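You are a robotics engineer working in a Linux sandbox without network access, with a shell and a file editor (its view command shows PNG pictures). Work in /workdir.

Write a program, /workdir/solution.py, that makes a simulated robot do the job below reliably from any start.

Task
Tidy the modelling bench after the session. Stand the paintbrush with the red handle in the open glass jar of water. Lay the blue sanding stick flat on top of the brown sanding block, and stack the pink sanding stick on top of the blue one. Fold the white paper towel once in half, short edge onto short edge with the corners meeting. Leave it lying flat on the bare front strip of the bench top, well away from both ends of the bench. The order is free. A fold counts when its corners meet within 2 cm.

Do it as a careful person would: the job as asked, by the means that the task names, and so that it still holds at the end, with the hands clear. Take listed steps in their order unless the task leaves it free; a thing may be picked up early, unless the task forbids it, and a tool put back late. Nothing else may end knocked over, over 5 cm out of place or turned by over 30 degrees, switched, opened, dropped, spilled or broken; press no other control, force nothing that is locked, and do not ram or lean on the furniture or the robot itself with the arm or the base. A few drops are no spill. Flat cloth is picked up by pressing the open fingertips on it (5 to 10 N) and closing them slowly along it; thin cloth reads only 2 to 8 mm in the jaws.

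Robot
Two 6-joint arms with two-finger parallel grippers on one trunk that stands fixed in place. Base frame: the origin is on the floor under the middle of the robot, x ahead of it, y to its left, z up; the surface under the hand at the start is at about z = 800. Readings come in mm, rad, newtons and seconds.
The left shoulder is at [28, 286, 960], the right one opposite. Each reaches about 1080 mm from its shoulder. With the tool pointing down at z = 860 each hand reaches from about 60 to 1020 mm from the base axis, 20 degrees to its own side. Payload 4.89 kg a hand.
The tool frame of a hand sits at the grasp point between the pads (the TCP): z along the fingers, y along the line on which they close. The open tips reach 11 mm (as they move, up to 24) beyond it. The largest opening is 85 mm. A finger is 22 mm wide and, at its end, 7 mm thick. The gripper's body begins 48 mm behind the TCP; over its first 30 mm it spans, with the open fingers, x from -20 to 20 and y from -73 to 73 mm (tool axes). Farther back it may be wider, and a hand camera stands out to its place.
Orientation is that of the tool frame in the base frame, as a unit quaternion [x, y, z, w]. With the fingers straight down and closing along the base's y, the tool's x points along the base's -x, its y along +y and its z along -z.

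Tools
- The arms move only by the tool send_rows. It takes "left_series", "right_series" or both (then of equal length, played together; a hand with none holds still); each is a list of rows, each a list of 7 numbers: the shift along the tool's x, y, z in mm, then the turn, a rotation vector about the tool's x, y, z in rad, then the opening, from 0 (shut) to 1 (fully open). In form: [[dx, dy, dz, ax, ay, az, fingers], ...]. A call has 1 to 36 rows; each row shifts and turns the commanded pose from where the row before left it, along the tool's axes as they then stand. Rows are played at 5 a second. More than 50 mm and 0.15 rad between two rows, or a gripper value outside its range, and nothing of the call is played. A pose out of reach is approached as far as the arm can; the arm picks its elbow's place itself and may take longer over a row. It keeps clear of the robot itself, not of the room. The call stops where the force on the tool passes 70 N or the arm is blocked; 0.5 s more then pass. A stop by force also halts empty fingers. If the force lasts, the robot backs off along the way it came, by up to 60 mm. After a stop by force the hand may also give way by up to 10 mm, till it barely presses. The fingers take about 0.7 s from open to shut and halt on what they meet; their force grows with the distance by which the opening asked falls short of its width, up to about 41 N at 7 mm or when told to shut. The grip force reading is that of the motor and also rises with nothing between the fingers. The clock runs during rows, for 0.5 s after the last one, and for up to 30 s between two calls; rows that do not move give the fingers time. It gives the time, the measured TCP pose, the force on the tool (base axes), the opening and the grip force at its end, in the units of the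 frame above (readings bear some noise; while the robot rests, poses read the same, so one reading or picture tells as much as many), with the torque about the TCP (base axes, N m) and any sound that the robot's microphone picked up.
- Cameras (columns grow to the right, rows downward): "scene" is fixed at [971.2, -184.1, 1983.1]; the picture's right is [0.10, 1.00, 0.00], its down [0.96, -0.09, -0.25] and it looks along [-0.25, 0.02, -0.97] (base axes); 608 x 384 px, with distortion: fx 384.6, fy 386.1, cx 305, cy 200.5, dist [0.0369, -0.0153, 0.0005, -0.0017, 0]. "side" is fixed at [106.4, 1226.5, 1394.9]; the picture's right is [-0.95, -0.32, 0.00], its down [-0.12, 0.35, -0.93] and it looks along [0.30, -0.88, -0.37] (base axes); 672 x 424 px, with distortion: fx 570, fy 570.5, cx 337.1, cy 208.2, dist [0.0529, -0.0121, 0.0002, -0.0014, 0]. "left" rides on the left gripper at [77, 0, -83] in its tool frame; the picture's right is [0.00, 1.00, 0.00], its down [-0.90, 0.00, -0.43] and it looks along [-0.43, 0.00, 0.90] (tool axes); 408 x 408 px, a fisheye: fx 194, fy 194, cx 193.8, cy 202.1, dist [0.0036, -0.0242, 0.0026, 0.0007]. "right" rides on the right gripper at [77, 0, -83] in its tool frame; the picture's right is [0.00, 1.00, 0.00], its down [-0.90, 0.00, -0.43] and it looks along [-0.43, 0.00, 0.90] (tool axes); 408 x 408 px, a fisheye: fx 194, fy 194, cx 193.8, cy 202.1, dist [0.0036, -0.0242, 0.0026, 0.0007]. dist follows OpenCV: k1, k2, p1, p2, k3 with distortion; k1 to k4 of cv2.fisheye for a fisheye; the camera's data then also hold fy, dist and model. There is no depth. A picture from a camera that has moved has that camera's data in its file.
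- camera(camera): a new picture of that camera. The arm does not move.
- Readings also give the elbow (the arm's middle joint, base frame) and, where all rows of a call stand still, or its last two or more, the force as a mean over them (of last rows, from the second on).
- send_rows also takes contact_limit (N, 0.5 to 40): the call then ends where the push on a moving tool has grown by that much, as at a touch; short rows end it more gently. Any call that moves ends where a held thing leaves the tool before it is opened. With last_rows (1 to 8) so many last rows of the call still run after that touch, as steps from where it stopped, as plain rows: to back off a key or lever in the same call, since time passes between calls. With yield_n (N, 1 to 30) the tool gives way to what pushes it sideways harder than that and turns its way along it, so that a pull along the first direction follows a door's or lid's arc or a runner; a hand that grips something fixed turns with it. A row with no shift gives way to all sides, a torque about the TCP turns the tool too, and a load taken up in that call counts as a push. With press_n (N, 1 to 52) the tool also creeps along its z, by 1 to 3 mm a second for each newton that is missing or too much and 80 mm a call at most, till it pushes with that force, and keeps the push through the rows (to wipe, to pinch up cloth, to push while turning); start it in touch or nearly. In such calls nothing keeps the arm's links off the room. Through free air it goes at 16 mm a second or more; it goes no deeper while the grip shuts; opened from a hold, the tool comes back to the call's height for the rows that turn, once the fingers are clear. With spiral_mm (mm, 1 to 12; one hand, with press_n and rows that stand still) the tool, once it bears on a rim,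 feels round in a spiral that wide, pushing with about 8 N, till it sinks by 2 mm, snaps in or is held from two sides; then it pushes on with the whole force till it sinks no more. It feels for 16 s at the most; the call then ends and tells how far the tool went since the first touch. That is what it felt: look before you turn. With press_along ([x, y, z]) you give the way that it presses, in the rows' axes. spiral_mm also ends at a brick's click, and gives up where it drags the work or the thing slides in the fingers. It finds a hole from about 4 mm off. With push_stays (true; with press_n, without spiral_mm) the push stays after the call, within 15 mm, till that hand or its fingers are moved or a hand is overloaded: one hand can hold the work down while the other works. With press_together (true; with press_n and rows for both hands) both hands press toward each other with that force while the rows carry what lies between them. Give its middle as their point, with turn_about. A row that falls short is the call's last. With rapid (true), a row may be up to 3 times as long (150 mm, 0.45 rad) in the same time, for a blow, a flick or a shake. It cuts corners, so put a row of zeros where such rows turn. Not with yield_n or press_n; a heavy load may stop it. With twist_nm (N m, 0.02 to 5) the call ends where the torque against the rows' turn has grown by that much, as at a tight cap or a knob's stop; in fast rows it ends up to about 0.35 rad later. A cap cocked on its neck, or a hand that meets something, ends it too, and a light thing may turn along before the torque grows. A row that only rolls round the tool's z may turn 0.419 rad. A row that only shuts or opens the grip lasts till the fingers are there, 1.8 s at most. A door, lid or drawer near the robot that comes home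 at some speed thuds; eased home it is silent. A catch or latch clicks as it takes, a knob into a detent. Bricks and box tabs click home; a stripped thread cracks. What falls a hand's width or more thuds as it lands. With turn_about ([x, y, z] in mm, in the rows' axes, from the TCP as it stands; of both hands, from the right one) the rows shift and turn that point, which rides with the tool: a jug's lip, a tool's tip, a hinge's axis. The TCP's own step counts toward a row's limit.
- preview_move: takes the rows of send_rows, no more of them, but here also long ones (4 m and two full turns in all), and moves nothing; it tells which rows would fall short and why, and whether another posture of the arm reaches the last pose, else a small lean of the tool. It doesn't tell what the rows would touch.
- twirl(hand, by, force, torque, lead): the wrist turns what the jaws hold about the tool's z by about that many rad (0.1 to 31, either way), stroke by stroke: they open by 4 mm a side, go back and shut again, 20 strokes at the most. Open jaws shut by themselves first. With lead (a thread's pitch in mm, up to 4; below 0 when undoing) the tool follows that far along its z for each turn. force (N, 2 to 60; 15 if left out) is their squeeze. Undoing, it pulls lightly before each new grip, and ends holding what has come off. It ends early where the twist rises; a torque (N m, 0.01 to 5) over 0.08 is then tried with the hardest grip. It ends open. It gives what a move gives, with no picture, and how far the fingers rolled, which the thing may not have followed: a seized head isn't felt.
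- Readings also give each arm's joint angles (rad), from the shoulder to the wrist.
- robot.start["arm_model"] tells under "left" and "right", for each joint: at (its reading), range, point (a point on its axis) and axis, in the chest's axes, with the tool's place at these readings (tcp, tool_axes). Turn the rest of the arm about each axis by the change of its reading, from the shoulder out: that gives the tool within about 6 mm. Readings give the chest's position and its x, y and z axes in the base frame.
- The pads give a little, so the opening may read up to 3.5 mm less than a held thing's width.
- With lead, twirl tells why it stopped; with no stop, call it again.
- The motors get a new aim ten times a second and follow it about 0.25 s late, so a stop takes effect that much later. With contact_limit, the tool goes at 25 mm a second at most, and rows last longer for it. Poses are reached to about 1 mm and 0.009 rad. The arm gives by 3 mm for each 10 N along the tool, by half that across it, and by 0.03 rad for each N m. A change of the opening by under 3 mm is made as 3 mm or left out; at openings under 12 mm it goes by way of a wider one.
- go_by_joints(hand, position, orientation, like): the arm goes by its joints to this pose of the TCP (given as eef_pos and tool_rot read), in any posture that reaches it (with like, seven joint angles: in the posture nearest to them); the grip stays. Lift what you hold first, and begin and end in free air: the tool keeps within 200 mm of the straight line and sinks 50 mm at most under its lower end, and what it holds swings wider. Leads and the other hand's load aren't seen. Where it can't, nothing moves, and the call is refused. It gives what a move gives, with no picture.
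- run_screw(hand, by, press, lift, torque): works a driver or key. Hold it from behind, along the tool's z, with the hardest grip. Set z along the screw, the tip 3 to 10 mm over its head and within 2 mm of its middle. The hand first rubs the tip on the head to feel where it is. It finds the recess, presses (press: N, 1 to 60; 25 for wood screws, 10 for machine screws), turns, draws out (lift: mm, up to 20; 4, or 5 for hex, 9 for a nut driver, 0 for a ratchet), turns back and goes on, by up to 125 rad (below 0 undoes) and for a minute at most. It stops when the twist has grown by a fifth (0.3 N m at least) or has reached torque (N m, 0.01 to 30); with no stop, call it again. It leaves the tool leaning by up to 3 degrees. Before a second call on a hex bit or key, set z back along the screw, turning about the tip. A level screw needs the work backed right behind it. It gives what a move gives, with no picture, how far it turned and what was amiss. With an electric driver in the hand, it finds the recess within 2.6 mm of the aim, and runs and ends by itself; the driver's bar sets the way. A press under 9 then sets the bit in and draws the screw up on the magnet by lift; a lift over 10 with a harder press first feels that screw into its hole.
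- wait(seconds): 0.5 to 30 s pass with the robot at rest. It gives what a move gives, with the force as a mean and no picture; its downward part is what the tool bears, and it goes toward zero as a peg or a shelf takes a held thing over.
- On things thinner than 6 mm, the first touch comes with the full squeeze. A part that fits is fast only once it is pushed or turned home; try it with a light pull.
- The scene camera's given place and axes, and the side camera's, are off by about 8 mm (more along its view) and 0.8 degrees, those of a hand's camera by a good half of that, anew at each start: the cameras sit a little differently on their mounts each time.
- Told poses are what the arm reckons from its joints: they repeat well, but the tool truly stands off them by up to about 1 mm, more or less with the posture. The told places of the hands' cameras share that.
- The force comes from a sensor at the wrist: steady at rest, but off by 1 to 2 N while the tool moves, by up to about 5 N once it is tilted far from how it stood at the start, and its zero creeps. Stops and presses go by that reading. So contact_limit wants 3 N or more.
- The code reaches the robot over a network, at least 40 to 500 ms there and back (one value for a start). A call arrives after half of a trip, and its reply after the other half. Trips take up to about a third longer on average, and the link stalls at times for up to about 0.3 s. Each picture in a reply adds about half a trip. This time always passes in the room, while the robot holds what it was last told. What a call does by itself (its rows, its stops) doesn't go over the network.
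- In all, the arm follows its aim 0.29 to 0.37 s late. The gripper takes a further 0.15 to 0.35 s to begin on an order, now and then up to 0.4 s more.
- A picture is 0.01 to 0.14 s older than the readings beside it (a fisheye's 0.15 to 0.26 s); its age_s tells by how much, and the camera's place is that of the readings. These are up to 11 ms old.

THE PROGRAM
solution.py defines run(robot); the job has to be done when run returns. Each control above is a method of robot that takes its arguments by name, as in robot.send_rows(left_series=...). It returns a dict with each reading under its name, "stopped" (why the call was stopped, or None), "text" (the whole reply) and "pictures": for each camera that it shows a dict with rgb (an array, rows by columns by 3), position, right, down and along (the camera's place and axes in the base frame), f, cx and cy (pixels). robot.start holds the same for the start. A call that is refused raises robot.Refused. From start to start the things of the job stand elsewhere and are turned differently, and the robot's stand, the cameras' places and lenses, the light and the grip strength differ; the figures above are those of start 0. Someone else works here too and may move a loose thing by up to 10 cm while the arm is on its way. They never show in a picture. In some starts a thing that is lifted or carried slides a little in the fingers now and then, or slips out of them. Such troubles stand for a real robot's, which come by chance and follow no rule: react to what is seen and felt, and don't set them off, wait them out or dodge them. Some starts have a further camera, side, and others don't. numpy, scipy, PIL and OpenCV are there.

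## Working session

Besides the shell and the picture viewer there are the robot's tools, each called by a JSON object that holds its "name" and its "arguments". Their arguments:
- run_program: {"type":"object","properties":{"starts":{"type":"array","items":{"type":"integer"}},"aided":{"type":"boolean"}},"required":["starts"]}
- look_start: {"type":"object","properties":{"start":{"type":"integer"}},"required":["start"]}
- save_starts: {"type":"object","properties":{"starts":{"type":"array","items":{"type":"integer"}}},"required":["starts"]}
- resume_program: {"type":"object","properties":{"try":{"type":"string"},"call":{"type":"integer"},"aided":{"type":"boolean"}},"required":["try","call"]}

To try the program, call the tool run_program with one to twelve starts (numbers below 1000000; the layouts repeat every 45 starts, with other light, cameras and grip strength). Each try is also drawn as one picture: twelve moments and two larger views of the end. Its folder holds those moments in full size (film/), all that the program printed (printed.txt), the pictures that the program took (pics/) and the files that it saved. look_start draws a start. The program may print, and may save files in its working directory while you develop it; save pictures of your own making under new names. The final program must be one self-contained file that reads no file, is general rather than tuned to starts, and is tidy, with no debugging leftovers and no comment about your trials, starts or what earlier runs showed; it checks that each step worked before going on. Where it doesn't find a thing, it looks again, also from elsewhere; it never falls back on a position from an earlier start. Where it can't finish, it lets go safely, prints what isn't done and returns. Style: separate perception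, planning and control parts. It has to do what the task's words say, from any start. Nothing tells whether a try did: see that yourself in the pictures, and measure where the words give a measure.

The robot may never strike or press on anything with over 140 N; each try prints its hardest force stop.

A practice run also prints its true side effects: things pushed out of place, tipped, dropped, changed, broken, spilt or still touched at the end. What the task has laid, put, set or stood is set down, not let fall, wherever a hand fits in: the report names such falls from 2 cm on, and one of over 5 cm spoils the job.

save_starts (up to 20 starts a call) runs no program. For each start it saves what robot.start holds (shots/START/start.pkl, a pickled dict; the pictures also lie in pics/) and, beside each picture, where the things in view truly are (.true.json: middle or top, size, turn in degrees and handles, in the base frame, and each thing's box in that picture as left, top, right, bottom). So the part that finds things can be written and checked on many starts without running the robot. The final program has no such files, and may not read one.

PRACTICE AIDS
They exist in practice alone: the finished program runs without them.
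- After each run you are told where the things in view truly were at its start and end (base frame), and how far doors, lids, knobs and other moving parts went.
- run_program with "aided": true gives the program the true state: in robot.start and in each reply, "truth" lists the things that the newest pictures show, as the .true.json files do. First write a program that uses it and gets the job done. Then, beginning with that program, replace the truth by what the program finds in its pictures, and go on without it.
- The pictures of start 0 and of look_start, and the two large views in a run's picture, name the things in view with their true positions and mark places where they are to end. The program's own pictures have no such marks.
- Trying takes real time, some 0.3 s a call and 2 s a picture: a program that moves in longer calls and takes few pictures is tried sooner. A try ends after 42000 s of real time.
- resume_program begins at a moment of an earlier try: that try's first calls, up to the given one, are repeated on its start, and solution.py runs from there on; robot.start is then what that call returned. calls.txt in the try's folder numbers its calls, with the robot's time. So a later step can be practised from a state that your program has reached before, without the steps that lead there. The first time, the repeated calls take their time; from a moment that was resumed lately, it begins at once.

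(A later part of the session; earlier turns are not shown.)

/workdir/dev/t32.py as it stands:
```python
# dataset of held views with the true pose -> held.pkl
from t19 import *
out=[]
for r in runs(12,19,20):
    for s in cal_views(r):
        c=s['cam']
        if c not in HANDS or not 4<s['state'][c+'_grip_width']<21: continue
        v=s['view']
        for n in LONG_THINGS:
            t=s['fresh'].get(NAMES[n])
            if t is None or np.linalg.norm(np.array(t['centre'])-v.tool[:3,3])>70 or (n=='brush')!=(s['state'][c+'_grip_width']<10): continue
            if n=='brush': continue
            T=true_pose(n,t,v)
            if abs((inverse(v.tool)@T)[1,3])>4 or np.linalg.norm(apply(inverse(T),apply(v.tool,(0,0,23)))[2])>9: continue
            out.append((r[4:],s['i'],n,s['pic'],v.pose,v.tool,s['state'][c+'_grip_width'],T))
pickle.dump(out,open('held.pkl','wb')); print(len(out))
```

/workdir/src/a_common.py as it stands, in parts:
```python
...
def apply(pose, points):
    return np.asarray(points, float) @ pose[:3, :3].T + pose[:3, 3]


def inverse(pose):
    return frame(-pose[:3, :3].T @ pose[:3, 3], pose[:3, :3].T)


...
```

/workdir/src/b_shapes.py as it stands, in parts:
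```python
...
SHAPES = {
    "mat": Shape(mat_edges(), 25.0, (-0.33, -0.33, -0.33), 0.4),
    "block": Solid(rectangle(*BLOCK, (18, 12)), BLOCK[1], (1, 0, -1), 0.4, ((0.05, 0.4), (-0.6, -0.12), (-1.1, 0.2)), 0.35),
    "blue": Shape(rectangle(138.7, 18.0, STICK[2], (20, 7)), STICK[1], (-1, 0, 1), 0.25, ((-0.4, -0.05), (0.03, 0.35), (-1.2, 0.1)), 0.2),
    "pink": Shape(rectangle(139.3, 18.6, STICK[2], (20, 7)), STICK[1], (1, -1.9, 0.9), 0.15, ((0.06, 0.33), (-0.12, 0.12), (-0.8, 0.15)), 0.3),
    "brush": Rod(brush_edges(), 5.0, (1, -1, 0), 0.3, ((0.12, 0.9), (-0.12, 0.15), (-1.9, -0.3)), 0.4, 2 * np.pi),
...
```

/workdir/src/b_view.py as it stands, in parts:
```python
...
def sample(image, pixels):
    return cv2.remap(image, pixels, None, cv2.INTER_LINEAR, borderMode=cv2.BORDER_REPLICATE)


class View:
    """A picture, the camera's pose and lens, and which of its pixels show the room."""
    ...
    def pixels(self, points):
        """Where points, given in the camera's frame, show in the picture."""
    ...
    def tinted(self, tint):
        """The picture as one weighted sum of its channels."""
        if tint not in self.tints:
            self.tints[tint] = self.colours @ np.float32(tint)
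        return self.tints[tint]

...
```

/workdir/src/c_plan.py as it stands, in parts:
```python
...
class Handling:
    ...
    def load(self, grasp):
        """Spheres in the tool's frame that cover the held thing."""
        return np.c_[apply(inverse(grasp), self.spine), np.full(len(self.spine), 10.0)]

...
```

View /workdir/view/sheet.png

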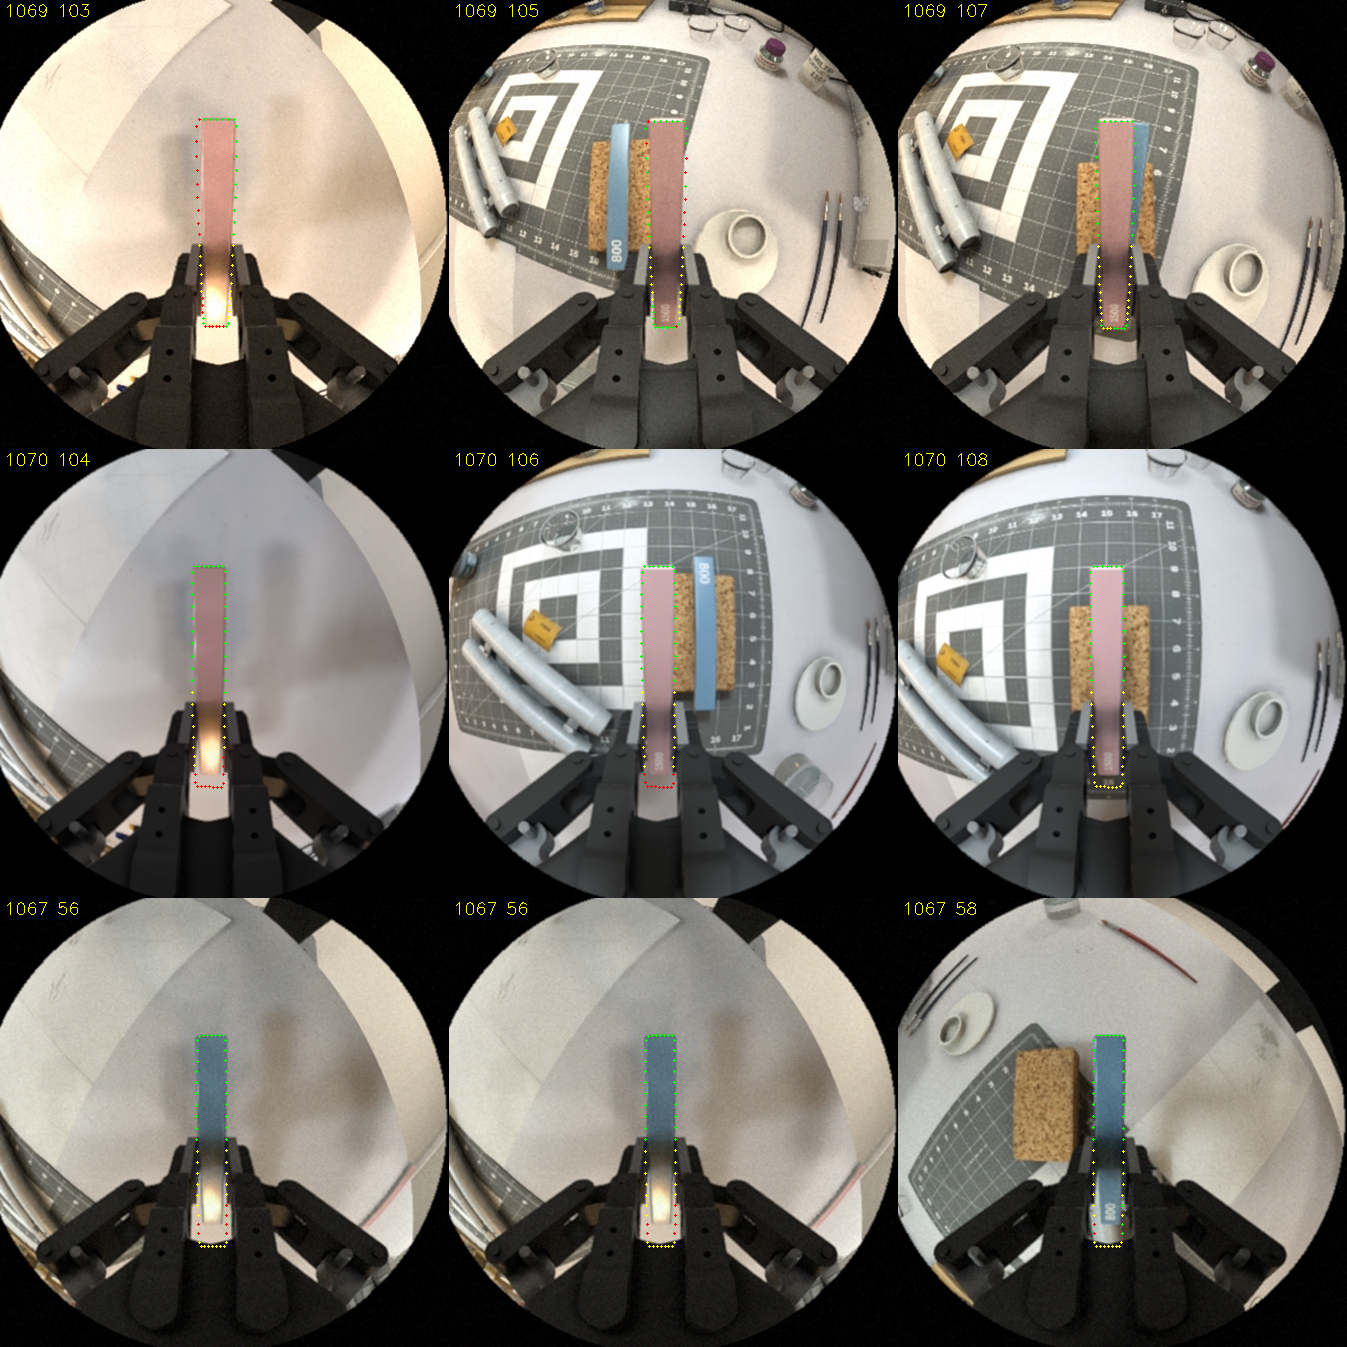

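```bash
cd /workdir/dev; sed -i 's/runs(12,19,20)/runs(12,19,20,21)/' t32.py; python t32.py; cat > t40.py <<'E'
from t19 import *
D=pickle.load(open('held.pkl','rb')); out={'blue':[],'pink':[]}
for r,i,n,pic,pose,tool,w,T in D:
    v=View(pic,pose,tool,w); sh=SHAPES[n]; cam=apply(inverse(T),pose[:3,3]); far=np.sign(cam[0]); img=v.tinted(sh.tint)
    ys=np.arange(-15,15.01,.25); row=[]
    for xs in (np.linspace(45,62,8),np.linspace(22,38,8)):
        px=v.pixels(apply(inverse(pose)@T,np.array([[(far*x,y,8) for y in ys] for x in xs]))); p=np.gradient(ndimage.gaussian_filter1d(sample(img,px).mean(0),2))
        a=ys[:50][p[:50].argmax()]; b=ys[71:][p[71:].argmin()]; row+=[b-a,(a+b)/2]
    xs=np.arange(55,85,.25)
    for e in (far,-far):
        px=v.pixels(apply(inverse(pose)@T,np.array([[(e*x,y,8) for x in xs] for y in(-4,0,4)]))); p=np.gradient(ndimage.gaussian_filter1d(sample(img,px).mean(0),2)); row.append(xs[p.argmin()])
    out[n].append(row)
for n,l in out.items(): print(n,len(l),'width,mid (far) | width,mid (nearer) | far end, near end');print(np.percentile(l,(5,25,50,75,95),0).round(1))
E
python t40.py
```

```text
170
blue 88 width,mid (far) | width,mid (nearer) | far end, near end
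[[14.5 -1.5 14.  -1.6 68.1 67. ]
 [14.8 -0.5 14.8 -0.4 69.  68.2]
 [15.2  0.1 15.   0.2 69.5 69.2]
 [16.   0.8 16.   0.6 70.  70.2]
 [17.   2.  19.7  1.9 70.5 72. ]]
pink 82 width,mid (far) | width,mid (nearer) | far end, near end
[[15.  -1.2 14.8 -1.2 68.2 67.8]
 [15.8 -0.6 15.5 -0.6 69.2 69.2]
 [16.   0.  16.   0.  69.6 70. ]
 [16.7  0.6 16.5  0.5 70.  71. ]
 [17.2  1.5 17.5  1.5 70.7 72.5]]
```

```bash
cd /workdir; wc -l src/*; ls dev; ls runs | tail -20
```

```text
  144 src/a_common.py
  136 src/b_eyes.py
  216 src/b_shapes.py
   95 src/b_view.py
  147 src/c_kin.py
  353 src/c_plan.py
  119 src/d_control.py
  393 src/e_job.py
 1603 total
aided.sh
build.sh
byc.py
cal.pkl
common.py
data.py
e1.py
e2.py
e3.py
e4.py
env.py
f1.txt
f2.txt
fake.py
g1.txt
g2.txt
geo.py
held.pkl
held_scores.pkl
keep.sh
logger.py
mkcal.py
moves.py
o0.txt
o1.txt
sheet.py
showlog.py
src_019
t1.py
t10.py
t11.py
t12.py
t13.py
t14.py
t15.py
t16.py
t17.py
t18.py
t19.py
t2.py
t20.py
t21.py
t22.py
t23.py
t24.py
t25.py
t26.py
t27.py
t28.py
t29.py
t3.py
t30.py
t31.py
t32.py
t33.py
t34.py
t35.py
t36.py
t37.py
t38.py
t39.py
t4.py
t40.py
t5.py
t6.py
t7.py
t8.py
t9.py
t_col.py
t_col2.py
t_dev.py
t_kin.py
t_moved.py
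teacher.py
tow.py
truth_eyes.py
x1.py
x2.py
x3.py
x_base.py
x_core.py
x_fault.py
x_fault0.py
x_fault1.py
017_start2
018_start2
019_start1
019_start11
019_start13
019_start14
019_start16
019_start7
020_start1047
020_start1052
020_start1053
020_start1055
020_start1059
020_start1062
020_start1065
020_start1066
021_start1067
021_start1068
021_start1069
021_start1070
```

```bash
cd /workdir; cat src/a_common.py src/b_view.py src/b_shapes.py
```

```text
"""Tidies the modelling bench: stacks the sanding sticks, folds the towel, stands the brush in the jar.

Lengths are in mm, angles in rad. A "frame" is a 4 x 4 pose in the robot's base frame.
Parts: 1 dimensions and geometry, 2 perception, 3 planning, 4 control, 5 the job.
"""
import itertools
from contextlib import suppress

import cv2
import numpy as np
from scipy import ndimage
from scipy.spatial.transform import Rotation, Slerp

# ======================================================================================
# 1. Dimensions and geometry
# ======================================================================================

HANDS = ("left", "right")
UP = np.array([0.0, 0.0, 1.0])
BENCH_Z = 800.0

# Length, width and height. A thing's frame lies in the middle of its underside, x along it.
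MAT = (331.0, 484.0, 2.0)
BLOCK = (110.0, 62.0, 30.0)
STICK = (140.0, 19.0, 8.0)
TOWEL = (278.0, 155.0, 1.0)
JAR_RADIUS, JAR_HEIGHT, JAR_FLOOR = 30.0, 74.0, 3.0
# The brush's frame lies in the tip of the bristles; its handle runs along -x.
BRUSH_LENGTH, BRUSH_RADIUS = 187.0, 4.0

# The bench's frame lies in the middle of its bare front strip and is found from the cutting mat.
MAT_ON_BENCH = (328.0, 51.0, 0.0)
BENCH_AREA = ((-170.0, 500.0), (-760.0, 760.0))  # where loose things are looked for
STRIP_HALF = (130.0, 600.0)
KEEP_OUT = [  # boxes in the bench's frame: lowest corner, highest corner
    ((245, -1000, 0), (700, -465, 360)),    # spray booth
    ((440, -190, 435), (700, 60, 540)),     # panel lamp
    ((270, 490, 370), (470, 700, 600)),     # desk lamp
    ((-180, -900, 0), (60, -760, 110)),     # vice
    ((505, -470, 0), (700, 900, 130)),      # bottles and paint rack
    ((385, 395, 0), (470, 480, 175)),       # water bottle
    ((245, 600, 0), (400, 760, 100)),       # paint shaker
]
STAND = [((-90, -550, 700), (190, 550, 800)), ((-95, -40, 800), (-15, 40, 2000))]  # base frame

FULL_OPENING = 85.0
FINGER_HALF_WIDTH = 11.0
CAMERA = (77.0, 0.0, -83.0)  # about where a hand's camera sits in its tool's frame


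def frame(position=(0, 0, 0), rotation=None):
    result = np.eye(4)
    result[:3, 3] = position
    if rotation is not None:
        result[:3, :3] = rotation
    return result


def turn(rotation_vector):
    return Rotation.from_rotvec(rotation_vector).as_matrix()


def level_frame(x, y, z, yaw=0.0):
    return frame((x, y, z), turn(UP * yaw))


def shifted(pose, shift):
    return frame(pose[:3, 3] + shift, pose[:3, :3])


def raised(pose, height):
    return shifted(pose, UP * height)


def apply(pose, points):
    return np.asarray(points, float) @ pose[:3, :3].T + pose[:3, 3]


def inverse(pose):
    return frame(-pose[:3, :3].T @ pose[:3, 3], pose[:3, :3].T)


def yaw_of(pose):
    return np.arctan2(pose[1, 0], pose[0, 0])


def wrap(angle, period=2 * np.pi):
    return (angle + period / 2) % period - period / 2


def unit(vector):
    return vector / (np.linalg.norm(vector, axis=-1, keepdims=True) + 1e-12)


def apart(a, b):
    """The level distance between two frames."""
    return float(np.linalg.norm(a[:2, 3] - b[:2, 3]))


def footprint(size, spacing=10.0):
    """Points that cover the underside of a thing."""
    xs, ys = (np.linspace(-side / 2, side / 2, int(side / spacing) + 2) for side in size[:2])
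    return np.array([(x, y, 0.0) for x in xs for y in ys])


def box_distance(points, box):
    low, high = np.array(box, float)
    return np.linalg.norm(np.maximum(np.maximum(low - points, points - high), 0), axis=-1)


def tool_axes(yaw, lean=0.0):
    """Fingers down with the camera towards yaw; lean swings the fingertips the same way."""
    return turn(UP * yaw) @ turn((0, -lean, 0)) @ np.diag([1.0, -1.0, -1.0])


def tip_reach(opening):
    """How far the fingertips stand beyond the TCP: they swing forward as the jaws shut."""
    link = 57.15
    return 24.0 - link + np.sqrt(link ** 2 - (opening / 2 - 5.0) ** 2)


def tool_at(tip, axes, opening=0.0):
    """The tool's frame that puts the point between the fingertips at tip."""
    return frame(np.asarray(tip, float) - axes[:, 2] * tip_reach(opening), axes)


def brush_in_jar(jar, heading, offset, height, slant):
    """The brush's frame when it slants towards heading, its tip offset from the jar's axis and at height."""
    around = turn(UP * heading)
    return frame(jar[:3, 3] + around @ (offset, 0, height), around @ turn((0, np.pi / 2 - slant, 0)))


class Trouble(Exception):
    """A step did not work; the job looks again and tries anew."""


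class NoWay(Trouble):
    """The arms cannot get there."""


class Lost(Trouble):
    """A thing is nowhere on the bench."""


# ======================================================================================
# 2. Perception
# ======================================================================================

BLACK_LEVEL = 12.0  # added to each channel, it keeps the grain of dark pixels from counting as contrast


def tool_pose(state, hand):
    return frame(state[hand + "_eef_pos"], Rotation.from_quat(state[hand + "_tool_rot"]).as_matrix())


def camera_pose(picture):
    axes = np.column_stack([picture["right"], picture["down"], picture["along"]])
    return frame(picture["position"], Rotation.from_matrix(axes).as_matrix())


def nudges(steps):
    """A stack of frames from rows of a shift and a rotation vector."""
    frames = np.tile(np.eye(4), (len(steps), 1, 1))
    frames[:, :3, :3], frames[:, :3, 3] = turn(steps[:, 3:]), steps[:, :3]
    return frames


def sample(image, pixels):
    return cv2.remap(image, pixels, None, cv2.INTER_LINEAR, borderMode=cv2.BORDER_REPLICATE)


class View:
    """A picture, the camera's pose and lens, and which of its pixels show the room."""

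    def __init__(self, picture, pose, tool=None, opening=None):
        self.pose, self.tool = pose, tool
        self.focal = np.array([picture["f"], picture.get("fy", picture["f"])], np.float32)
        self.centre = np.array([picture["cx"], picture["cy"]], np.float32)
        self.dist = np.array(picture.get("dist", np.zeros(5)), np.float32)
        self.fisheye = picture.get("model") == "fisheye"
        rgb = np.asarray(picture["rgb"], np.float32)
        # In logarithms, the contrast between two colours depends neither on exposure nor on a colour cast.
        self.colours = np.log(cv2.GaussianBlur(rgb, (0, 0), 0.7) + BLACK_LEVEL)
        self.tints = {}
        self.hidden = np.zeros(rgb.shape[:2], np.uint8)
        if tool is not None:
            self.hide_gripper(rgb.max(2), opening)

    def hide_gripper(self, brightness, opening):
        """Marks the fingertips, all that is dark behind them, and the corners that the lens leaves black."""
        for side in (-1, 1):
            corners = [(x, side * (opening / 2 + y), tip_reach(opening) + z) for x in (-11, 12) for y in (1, 9) for z in (1, -38)]
            pixels = self.pixels(apply(inverse(self.pose) @ self.tool, corners))
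            cv2.fillConvexPoly(self.hidden, cv2.convexHull(np.int32(pixels)), 1)
        rows, columns = np.indices(self.hidden.shape)
        dark = ndimage.uniform_filter(brightness, 3) < 0.33 * np.percentile(brightness, 85)
        self.hidden[dark & (rows > pixels[:, 1].min())] = 1
        self.hidden[np.hypot(columns - self.centre[0], rows - self.centre[1]) > 0.51 * len(rows)] = 1
        self.hidden = cv2.dilate(self.hidden, np.ones((3, 3), np.uint8))

    def pixels(self, points):
        """Where points, given in the camera's frame, show in the picture."""
        across, depth = points[..., :2], points[..., 2:]
        if self.fisheye:
            radius = np.hypot(across[..., :1], across[..., 1:]) + 1e-6
            angle = np.minimum(np.arctan2(radius, depth), 1.5)
            bent = across * (angle * np.polyval(np.r_[self.dist[3::-1], np.float32(1)], angle * angle) / radius)
        else:
            k1, k2, p1, p2, k3 = self.dist
            x, y = np.moveaxis(np.clip(across / np.maximum(depth, 1.0), -1.3, 1.3), -1, 0)
            square = x * x + y * y
            scale = 1 + square * (k1 + square * (k2 + square * k3)) + 2 * (p1 * y + p2 * x)
            bent = np.stack([x * scale + p2 * square, y * scale + p1 * square], -1)
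        return np.float32(bent * self.focal + self.centre)

    def tinted(self, tint):
        """The picture as one weighted sum of its channels."""
        if tint not in self.tints:
            self.tints[tint] = self.colours @ np.float32(tint)
        return self.tints[tint]

    def shows(self, pixels):
        return cv2.remap(self.hidden, pixels, None, cv2.INTER_NEAREST, borderValue=1) == 0

    def colours_at(self, points):
        """The colours of those points in the room that are not hidden."""
        pixels = self.pixels(apply(inverse(self.pose), points)[None])
        return sample(self.colours, pixels)[self.shows(pixels)]

    def white(self, point):
        """The colour of the white bench around a point; its cast is taken from where it is not overexposed."""
        colours = self.colours_at(footprint((400, 400), 16) + (point[0], point[1], BENCH_Z))
        if len(colours) == 0:
            return np.full(3, np.nan)
        level = np.percentile(colours[:, 1], 82)
        bright = colours[colours[:, 1] > level - 0.3]
        exposed = bright[bright.max(1) < np.log(250 + BLACK_LEVEL)]
        bright = exposed if len(exposed) > 8 else bright
        return level + np.median(bright - bright[:, 1:2], 0)


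def rectangle(length, width, height, counts, corner=0.0):
    """Rows of a point and the outward direction there; counts are for a long and for a short side."""
    xs, ys = (((np.arange(count) + 0.5) / count - 0.5) * (side - 2 * corner) for count, side in zip(counts, (length, width)))
    return np.array([(x, side * width / 2, height, 0, side, 0) for side in (-1, 1) for x in xs]
                    + [(side * length / 2, y, height, side, 0, 0) for side in (-1, 1) for y in ys])


class Shape:
    """How a thing looks: its edges, the tint in which it stands out and by about how much, and its colour.

    The colour is given as ranges of red - green, blue - green and green, set against the white bench;
    at least share of the body must show it. The shape looks the same after a turn by period.
    Shadows and clutter seem to show its edges as clearly as chance.
    """

    def __init__(self, edges, width, tint, contrast, colour=None, share=0.6, period=np.pi, chance=0.0):
        self.edges, self.width, self.period, self.chance = np.float32(edges), width, period, chance
        self.tint, self.contrast, self.colour, self.share = tint, contrast, colour, share
        self.middle = (self.edges[:, :3].min(0) + self.edges[:, :3].max(0)) / 2
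        self.sides = [self.edges[:, 4] > 0, self.edges[:, 4] < 0]

    def outline(self, eyes):
        """The edge points and their outward directions, for each place of the camera in the thing's frame."""
        return self.edges[None, :, :3], self.edges[None, :, 3:]

    def marks(self, view, poses, margin=0.0):
        """For each pose and edge point: from -1 to 1 how clear the edge is there, and whether the place is in view."""
        seen = np.float32(inverse(view.pose) @ poses)
        axes, origins = seen[:, :3, :3].transpose(0, 2, 1), seen[:, None, :3, 3]
        points, outward = self.outline(-origins @ seen[:, :3, :3])
        points, outward = points @ axes + origins, outward @ axes
        gap = np.maximum(np.linalg.norm(points, axis=-1, keepdims=True) * (1.3 / view.focal[0]), np.float32(margin))
        image = view.tinted(self.tint)
        inside = view.pixels(points - outward * np.minimum(gap, np.float32(self.width / 2)))
        outside = view.pixels(points + outward * gap)
        marks = np.tanh((sample(image, inside) - sample(image, outside)) / self.contrast)
        return marks, view.shows(inside) & view.shows(outside)

    def score(self, views, poses, margin=0.0, alike=False):
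        """How well each pose suits the views. Poses that are much alike are all judged by the same edge points."""
        scores = np.zeros(len(poses))
        for view, first in itertools.product(views, range(0, len(poses), 1000)):
            marks, shown = self.marks(view, poses[first:first + 1000], margin)
            scores[first:first + 1000] += np.mean(marks * (shown.mean(0) if alike else shown), 1)
        return scores / len(views)

    def quality(self, view, pose):
        """From 0 to 1, how surely the view shows the thing at pose: both flanks, and its colour between them."""
        (marks,), (shown,) = self.marks(view, pose[None])
        if min(shown[side].mean() for side in self.sides) < 0.3:
            return 0.0
        points, outward = self.outline(np.float32(inverse(pose) @ view.pose)[None, None, :3, 3])
        inside = np.concatenate([(points - inset * self.width * outward)[0] for inset in (0.15, 0.3)])
        body = view.colours_at(apply(pose, inside)) - view.white(apply(pose, self.middle))
        body = body @ np.array([[1, 0, 0], [-1, -1, 1], [0, 1, 0]])
        low, high = np.array(self.colour).T
        if np.all((low < body) & (body < high), 1).sum() < self.share * max(len(body), 1):
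            return 0.0
        return max(min(marks[side & shown].mean() for side in self.sides) - self.chance, 0.0)


class Solid(Shape):
    """A box whose sides have the colour of its top: where they face the camera, it ends at their foot."""

    def outline(self, eyes):
        points, outward = super().outline(eyes)
        facing = np.sum((eyes - points) * outward, -1, keepdims=True) > 0
        return np.where(facing, points * np.float32((1, 1, 0)), points), outward


class Rod(Shape):
    """A thing that is round about its x; its edges along y turn with the camera."""

    def outline(self, eyes):
        along = np.float32((1, 0, 0))
        across = unit(np.cross(eyes, along))
        x, y, _, out_x, out_y, _ = self.edges.T[:, None, :, None]
        return x * along + y * across, out_x * along + out_y * across


class Sheet(Shape):
    """The towel, open or folded; both halves of each flank have to show, and both ends."""

    def __init__(self, length):
        super().__init__(rectangle(length, TOWEL[1], 2.0, (int(length / 5), 36)), min(length, TOWEL[1]),
                         (-0.25, 1, -0.5), 0.03, ((-0.08, 0.06), (-0.09, 0.06), (-0.6, 0.2)), 0.75)
        self.sides = [side & (self.edges[:, 0] * way > 0) for side in self.sides for way in (-1, 1)]
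        self.sides += [self.edges[:, 3] > 0, self.edges[:, 3] < 0]


def brush_edges():
    """The red handle and the tan bristles, and their ends against the metal ferrule."""
    profile = (-187, -160, -130, -105, -80, -42, -16, -11, -4), (1.7, 2.2, 2.8, 3.5, 3.9, 3.2, 2.7, 3.5, 1.9)
    sides = [(x, side * np.interp(x, *profile), 0, 0, side, 0)
             for x in np.r_[np.linspace(-184, -45, 22), -14, -11, -8, -5] for side in (-1, 1)]
    ends = [(x, y, 0, way, 0, 0) for x, way in ((-BRUSH_LENGTH, -1), (-42, 1), (-16.5, -1), (-1.5, 1)) for y in (-0.6, 0, 0.6)]
    return sides + ends


def mat_edges():
    """The dark mat's rim and the white squares printed on its middle."""
    parts = [rectangle(*MAT, (20, 28), corner=15)]
    for size, way in ((203.2, -1), (152.4, 1), (101.6, -1), (50.8, 1)):
        parts.append(rectangle(size, size, MAT[2], [int(size / 20)] * 2) * (1, 1, 1, way, way, way))
    return np.concatenate(parts)


def disc(radius, height):
    return [(radius * np.cos(a), radius * np.sin(a), height, np.cos(a), np.sin(a), 0) for a in np.arange(40) * np.pi / 20]


SHAPES = {
    "mat": Shape(mat_edges(), 25.0, (-0.33, -0.33, -0.33), 0.4),
    "block": Solid(rectangle(*BLOCK, (18, 12)), BLOCK[1], (1, 0, -1), 0.4, ((0.05, 0.4), (-0.6, -0.12), (-1.1, 0.2)), 0.35),
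    "blue": Shape(rectangle(138.7, 18.0, STICK[2], (20, 7)), STICK[1], (-1, 0, 1), 0.25, ((-0.4, -0.05), (0.03, 0.35), (-1.2, 0.1)), 0.2),
    "pink": Shape(rectangle(139.3, 18.6, STICK[2], (20, 7)), STICK[1], (1, -1.9, 0.9), 0.15, ((0.06, 0.33), (-0.12, 0.12), (-0.8, 0.15)), 0.3),
    "brush": Rod(brush_edges(), 5.0, (1, -1, 0), 0.3, ((0.12, 0.9), (-0.12, 0.15), (-1.9, -0.3)), 0.4, 2 * np.pi),
    "jar": Shape(disc(28.0, 41.5), 56.0, (-1.1, 0.25, 0.75), 0.05, ((-0.13, -0.01), (-0.05, 0.07), (-0.62, -0.08)), 0.6, 0.0, 0.17),
    "towel": Sheet(TOWEL[0]),
}


def climb(score, spread, rounds=14, count=160, doubt=0.001):
    """The step that maximises score(steps, progress), found by sampling ever closer around the best ones."""
    random = np.random.default_rng(0)
    mean, covariance = np.zeros(len(spread)), np.eye(len(spread))
    for progress in np.linspace(0, 1, rounds):
        tries = mean + random.standard_normal((count, len(spread))) @ np.linalg.cholesky(covariance).T
        # Where the pictures tell nothing, the first guess stands.
        scores = score(tries * spread, progress) - doubt * np.sum((tries * (np.asarray(spread) > 0)) ** 2, 1)
        best = tries[np.argsort(-scores)[:count // 8]] - mean
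        mean, covariance = mean + best.mean(0), (covariance + best.T @ best / len(best)) / 2
    return mean * spread


def fit(shape, views, guess, spread, rounds=14, pivot=None, doubt=0.001, margin=0.0):
    """The frame near guess that suits the views best; spread is about how far off it may be, in its own axes."""
    pivot = frame(shape.middle if pivot is None else pivot)

    def poses(steps):
        return guess @ pivot @ nudges(steps) @ inverse(pivot)

    def score(steps, progress):
        return shape.score(views, poses(steps), max(max(spread[:2]) * 0.02 ** progress, margin), True)

    return poses(climb(score, spread, rounds, doubt=doubt)[None])[0]


def fit_held(shape, view, guess, grip):
    """The frame of a held thing, which may have slid along its x or pivoted about the point grip."""
    pivot = frame(grip)
    steps = np.array([(x, 0, 0, 0, pitch, 0) for x in np.arange(-30, 30.5) for pitch in np.arange(-24, 25) * 0.025])
    centred = fit(shape, [view], guess, (0, 1.5, 0, 0, 0, 0.012), 8, grip, 0.004, 1.2)
    poses = centred @ pivot @ nudges(steps) @ inverse(pivot)
    # Glare on the thing may turn an edge's contrast round.
    scores = np.mean([np.abs(shape.marks(view, poses, margin)[0]).mean(1) for margin in (0, 1.5)], 0)
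    scores -= 0.05 * np.tanh(np.abs(steps[:, 4]) / 0.1) + 0.05 * np.tanh(np.abs(steps[:, 0]) / 12)
    return poses[scores.argmax()]


SEARCH_RADIUS = 190.0


def likely_spots(shape, view, plane, around=None):
    """Places on a level plane above the bench's frame that stand out in the shape's tint, anywhere or around a point."""
    pitch = float(np.clip(shape.width / 6, 2.5, 12))
    grid = np.stack(np.meshgrid(*(np.arange(*span, pitch) for span in BENCH_AREA), [shape.middle[2]]), -1)[:, :, 0]
    pixels = view.pixels(apply(inverse(view.pose) @ plane, grid))
    top, shown = sample(view.tinted(shape.tint), pixels), np.float32(view.shows(pixels))

    def blurred(size):
        return cv2.GaussianBlur(top * shown, (0, 0), size / pitch) / (cv2.GaussianBlur(shown, (0, 0), size / pitch) + 1e-6)

    response = blurred(shape.width / 5 + 1) - blurred(shape.width * 0.6 + 4)
    likely = (shown > 0) & np.all([box_distance(grid, box) > 45 for box in KEEP_OUT], 0)
    if around is not None:
        likely &= np.linalg.norm((apply(plane, grid) - around)[..., :2], axis=-1) < SEARCH_RADIUS
    if shape.contrast < 0.1:  # so faint a thing shows only against the bare bench, and may be outdone by clutter
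        return apply(plane, grid[likely & (np.abs(grid[..., 0]) < MAT_ON_BENCH[0] - MAT[0] / 2)])
    if shape.width < 50:
        likely &= response == ndimage.maximum_filter(response, 3)
    return apply(plane, grid[likely][np.argsort(-response[likely])[:200]])


def best_placings(shape, views, spots, count):
    """Level frames of the shape, with its middle at one of the spots, that suit the views; they differ clearly."""
    if len(spots) == 0:
        return []
    radius = np.linalg.norm(shape.edges[:, :3] - shape.middle, axis=1).max()
    margin = min(shape.width / 3 + 1, 12.0)
    yaws = np.linspace(0, shape.period, int(shape.period * radius / (1.6 * margin)) + 1, endpoint=False)
    poses = nudges(np.array([(*spot, 0, 0, yaw) for spot in spots for yaw in yaws])) @ frame(-shape.middle)
    scores = shape.score(views, poses, margin)
    ends = poses[:, :3, 3] + poses[:, :3, 0] * radius
    placings = []
    for _ in range(count):
        best = scores.argmax()
        placings.append(fit(shape, views, poses[best], (max(margin, radius / 6), margin, 0, 0, 0, margin / radius * (shape.period > 0)), 12))
        scores[np.linalg.norm(ends - ends[best], axis=1) < 40] = -1
    return placings


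def mount_errors(views, mat):
    """From each hand's views of the mat: how far its camera sits from the told place, and where the mat is."""
    def poses(steps):
        return {"left": nudges(steps[:, :6]), "right": nudges(steps[:, 6:12])}, mat @ nudges(steps[:, 12:])

    def score(steps, progress):
        errors, mats = poses(steps)
        return np.mean([SHAPES["mat"].score([view], view.pose @ np.linalg.inv(view.pose @ errors[hand]) @ mats, 8 * 0.001 ** progress, True)
                        for hand in HANDS for view in views[hand]], 0)

    errors, mats = poses(climb(score, (4, 4, 4, 0.01, 0.01, 0.01) * 2 + (5, 5, 0, 0, 0, 0.01), 60, 240, 0.0002)[None])
    return {hand: errors[hand][0] for hand in HANDS}, mats[0]
```

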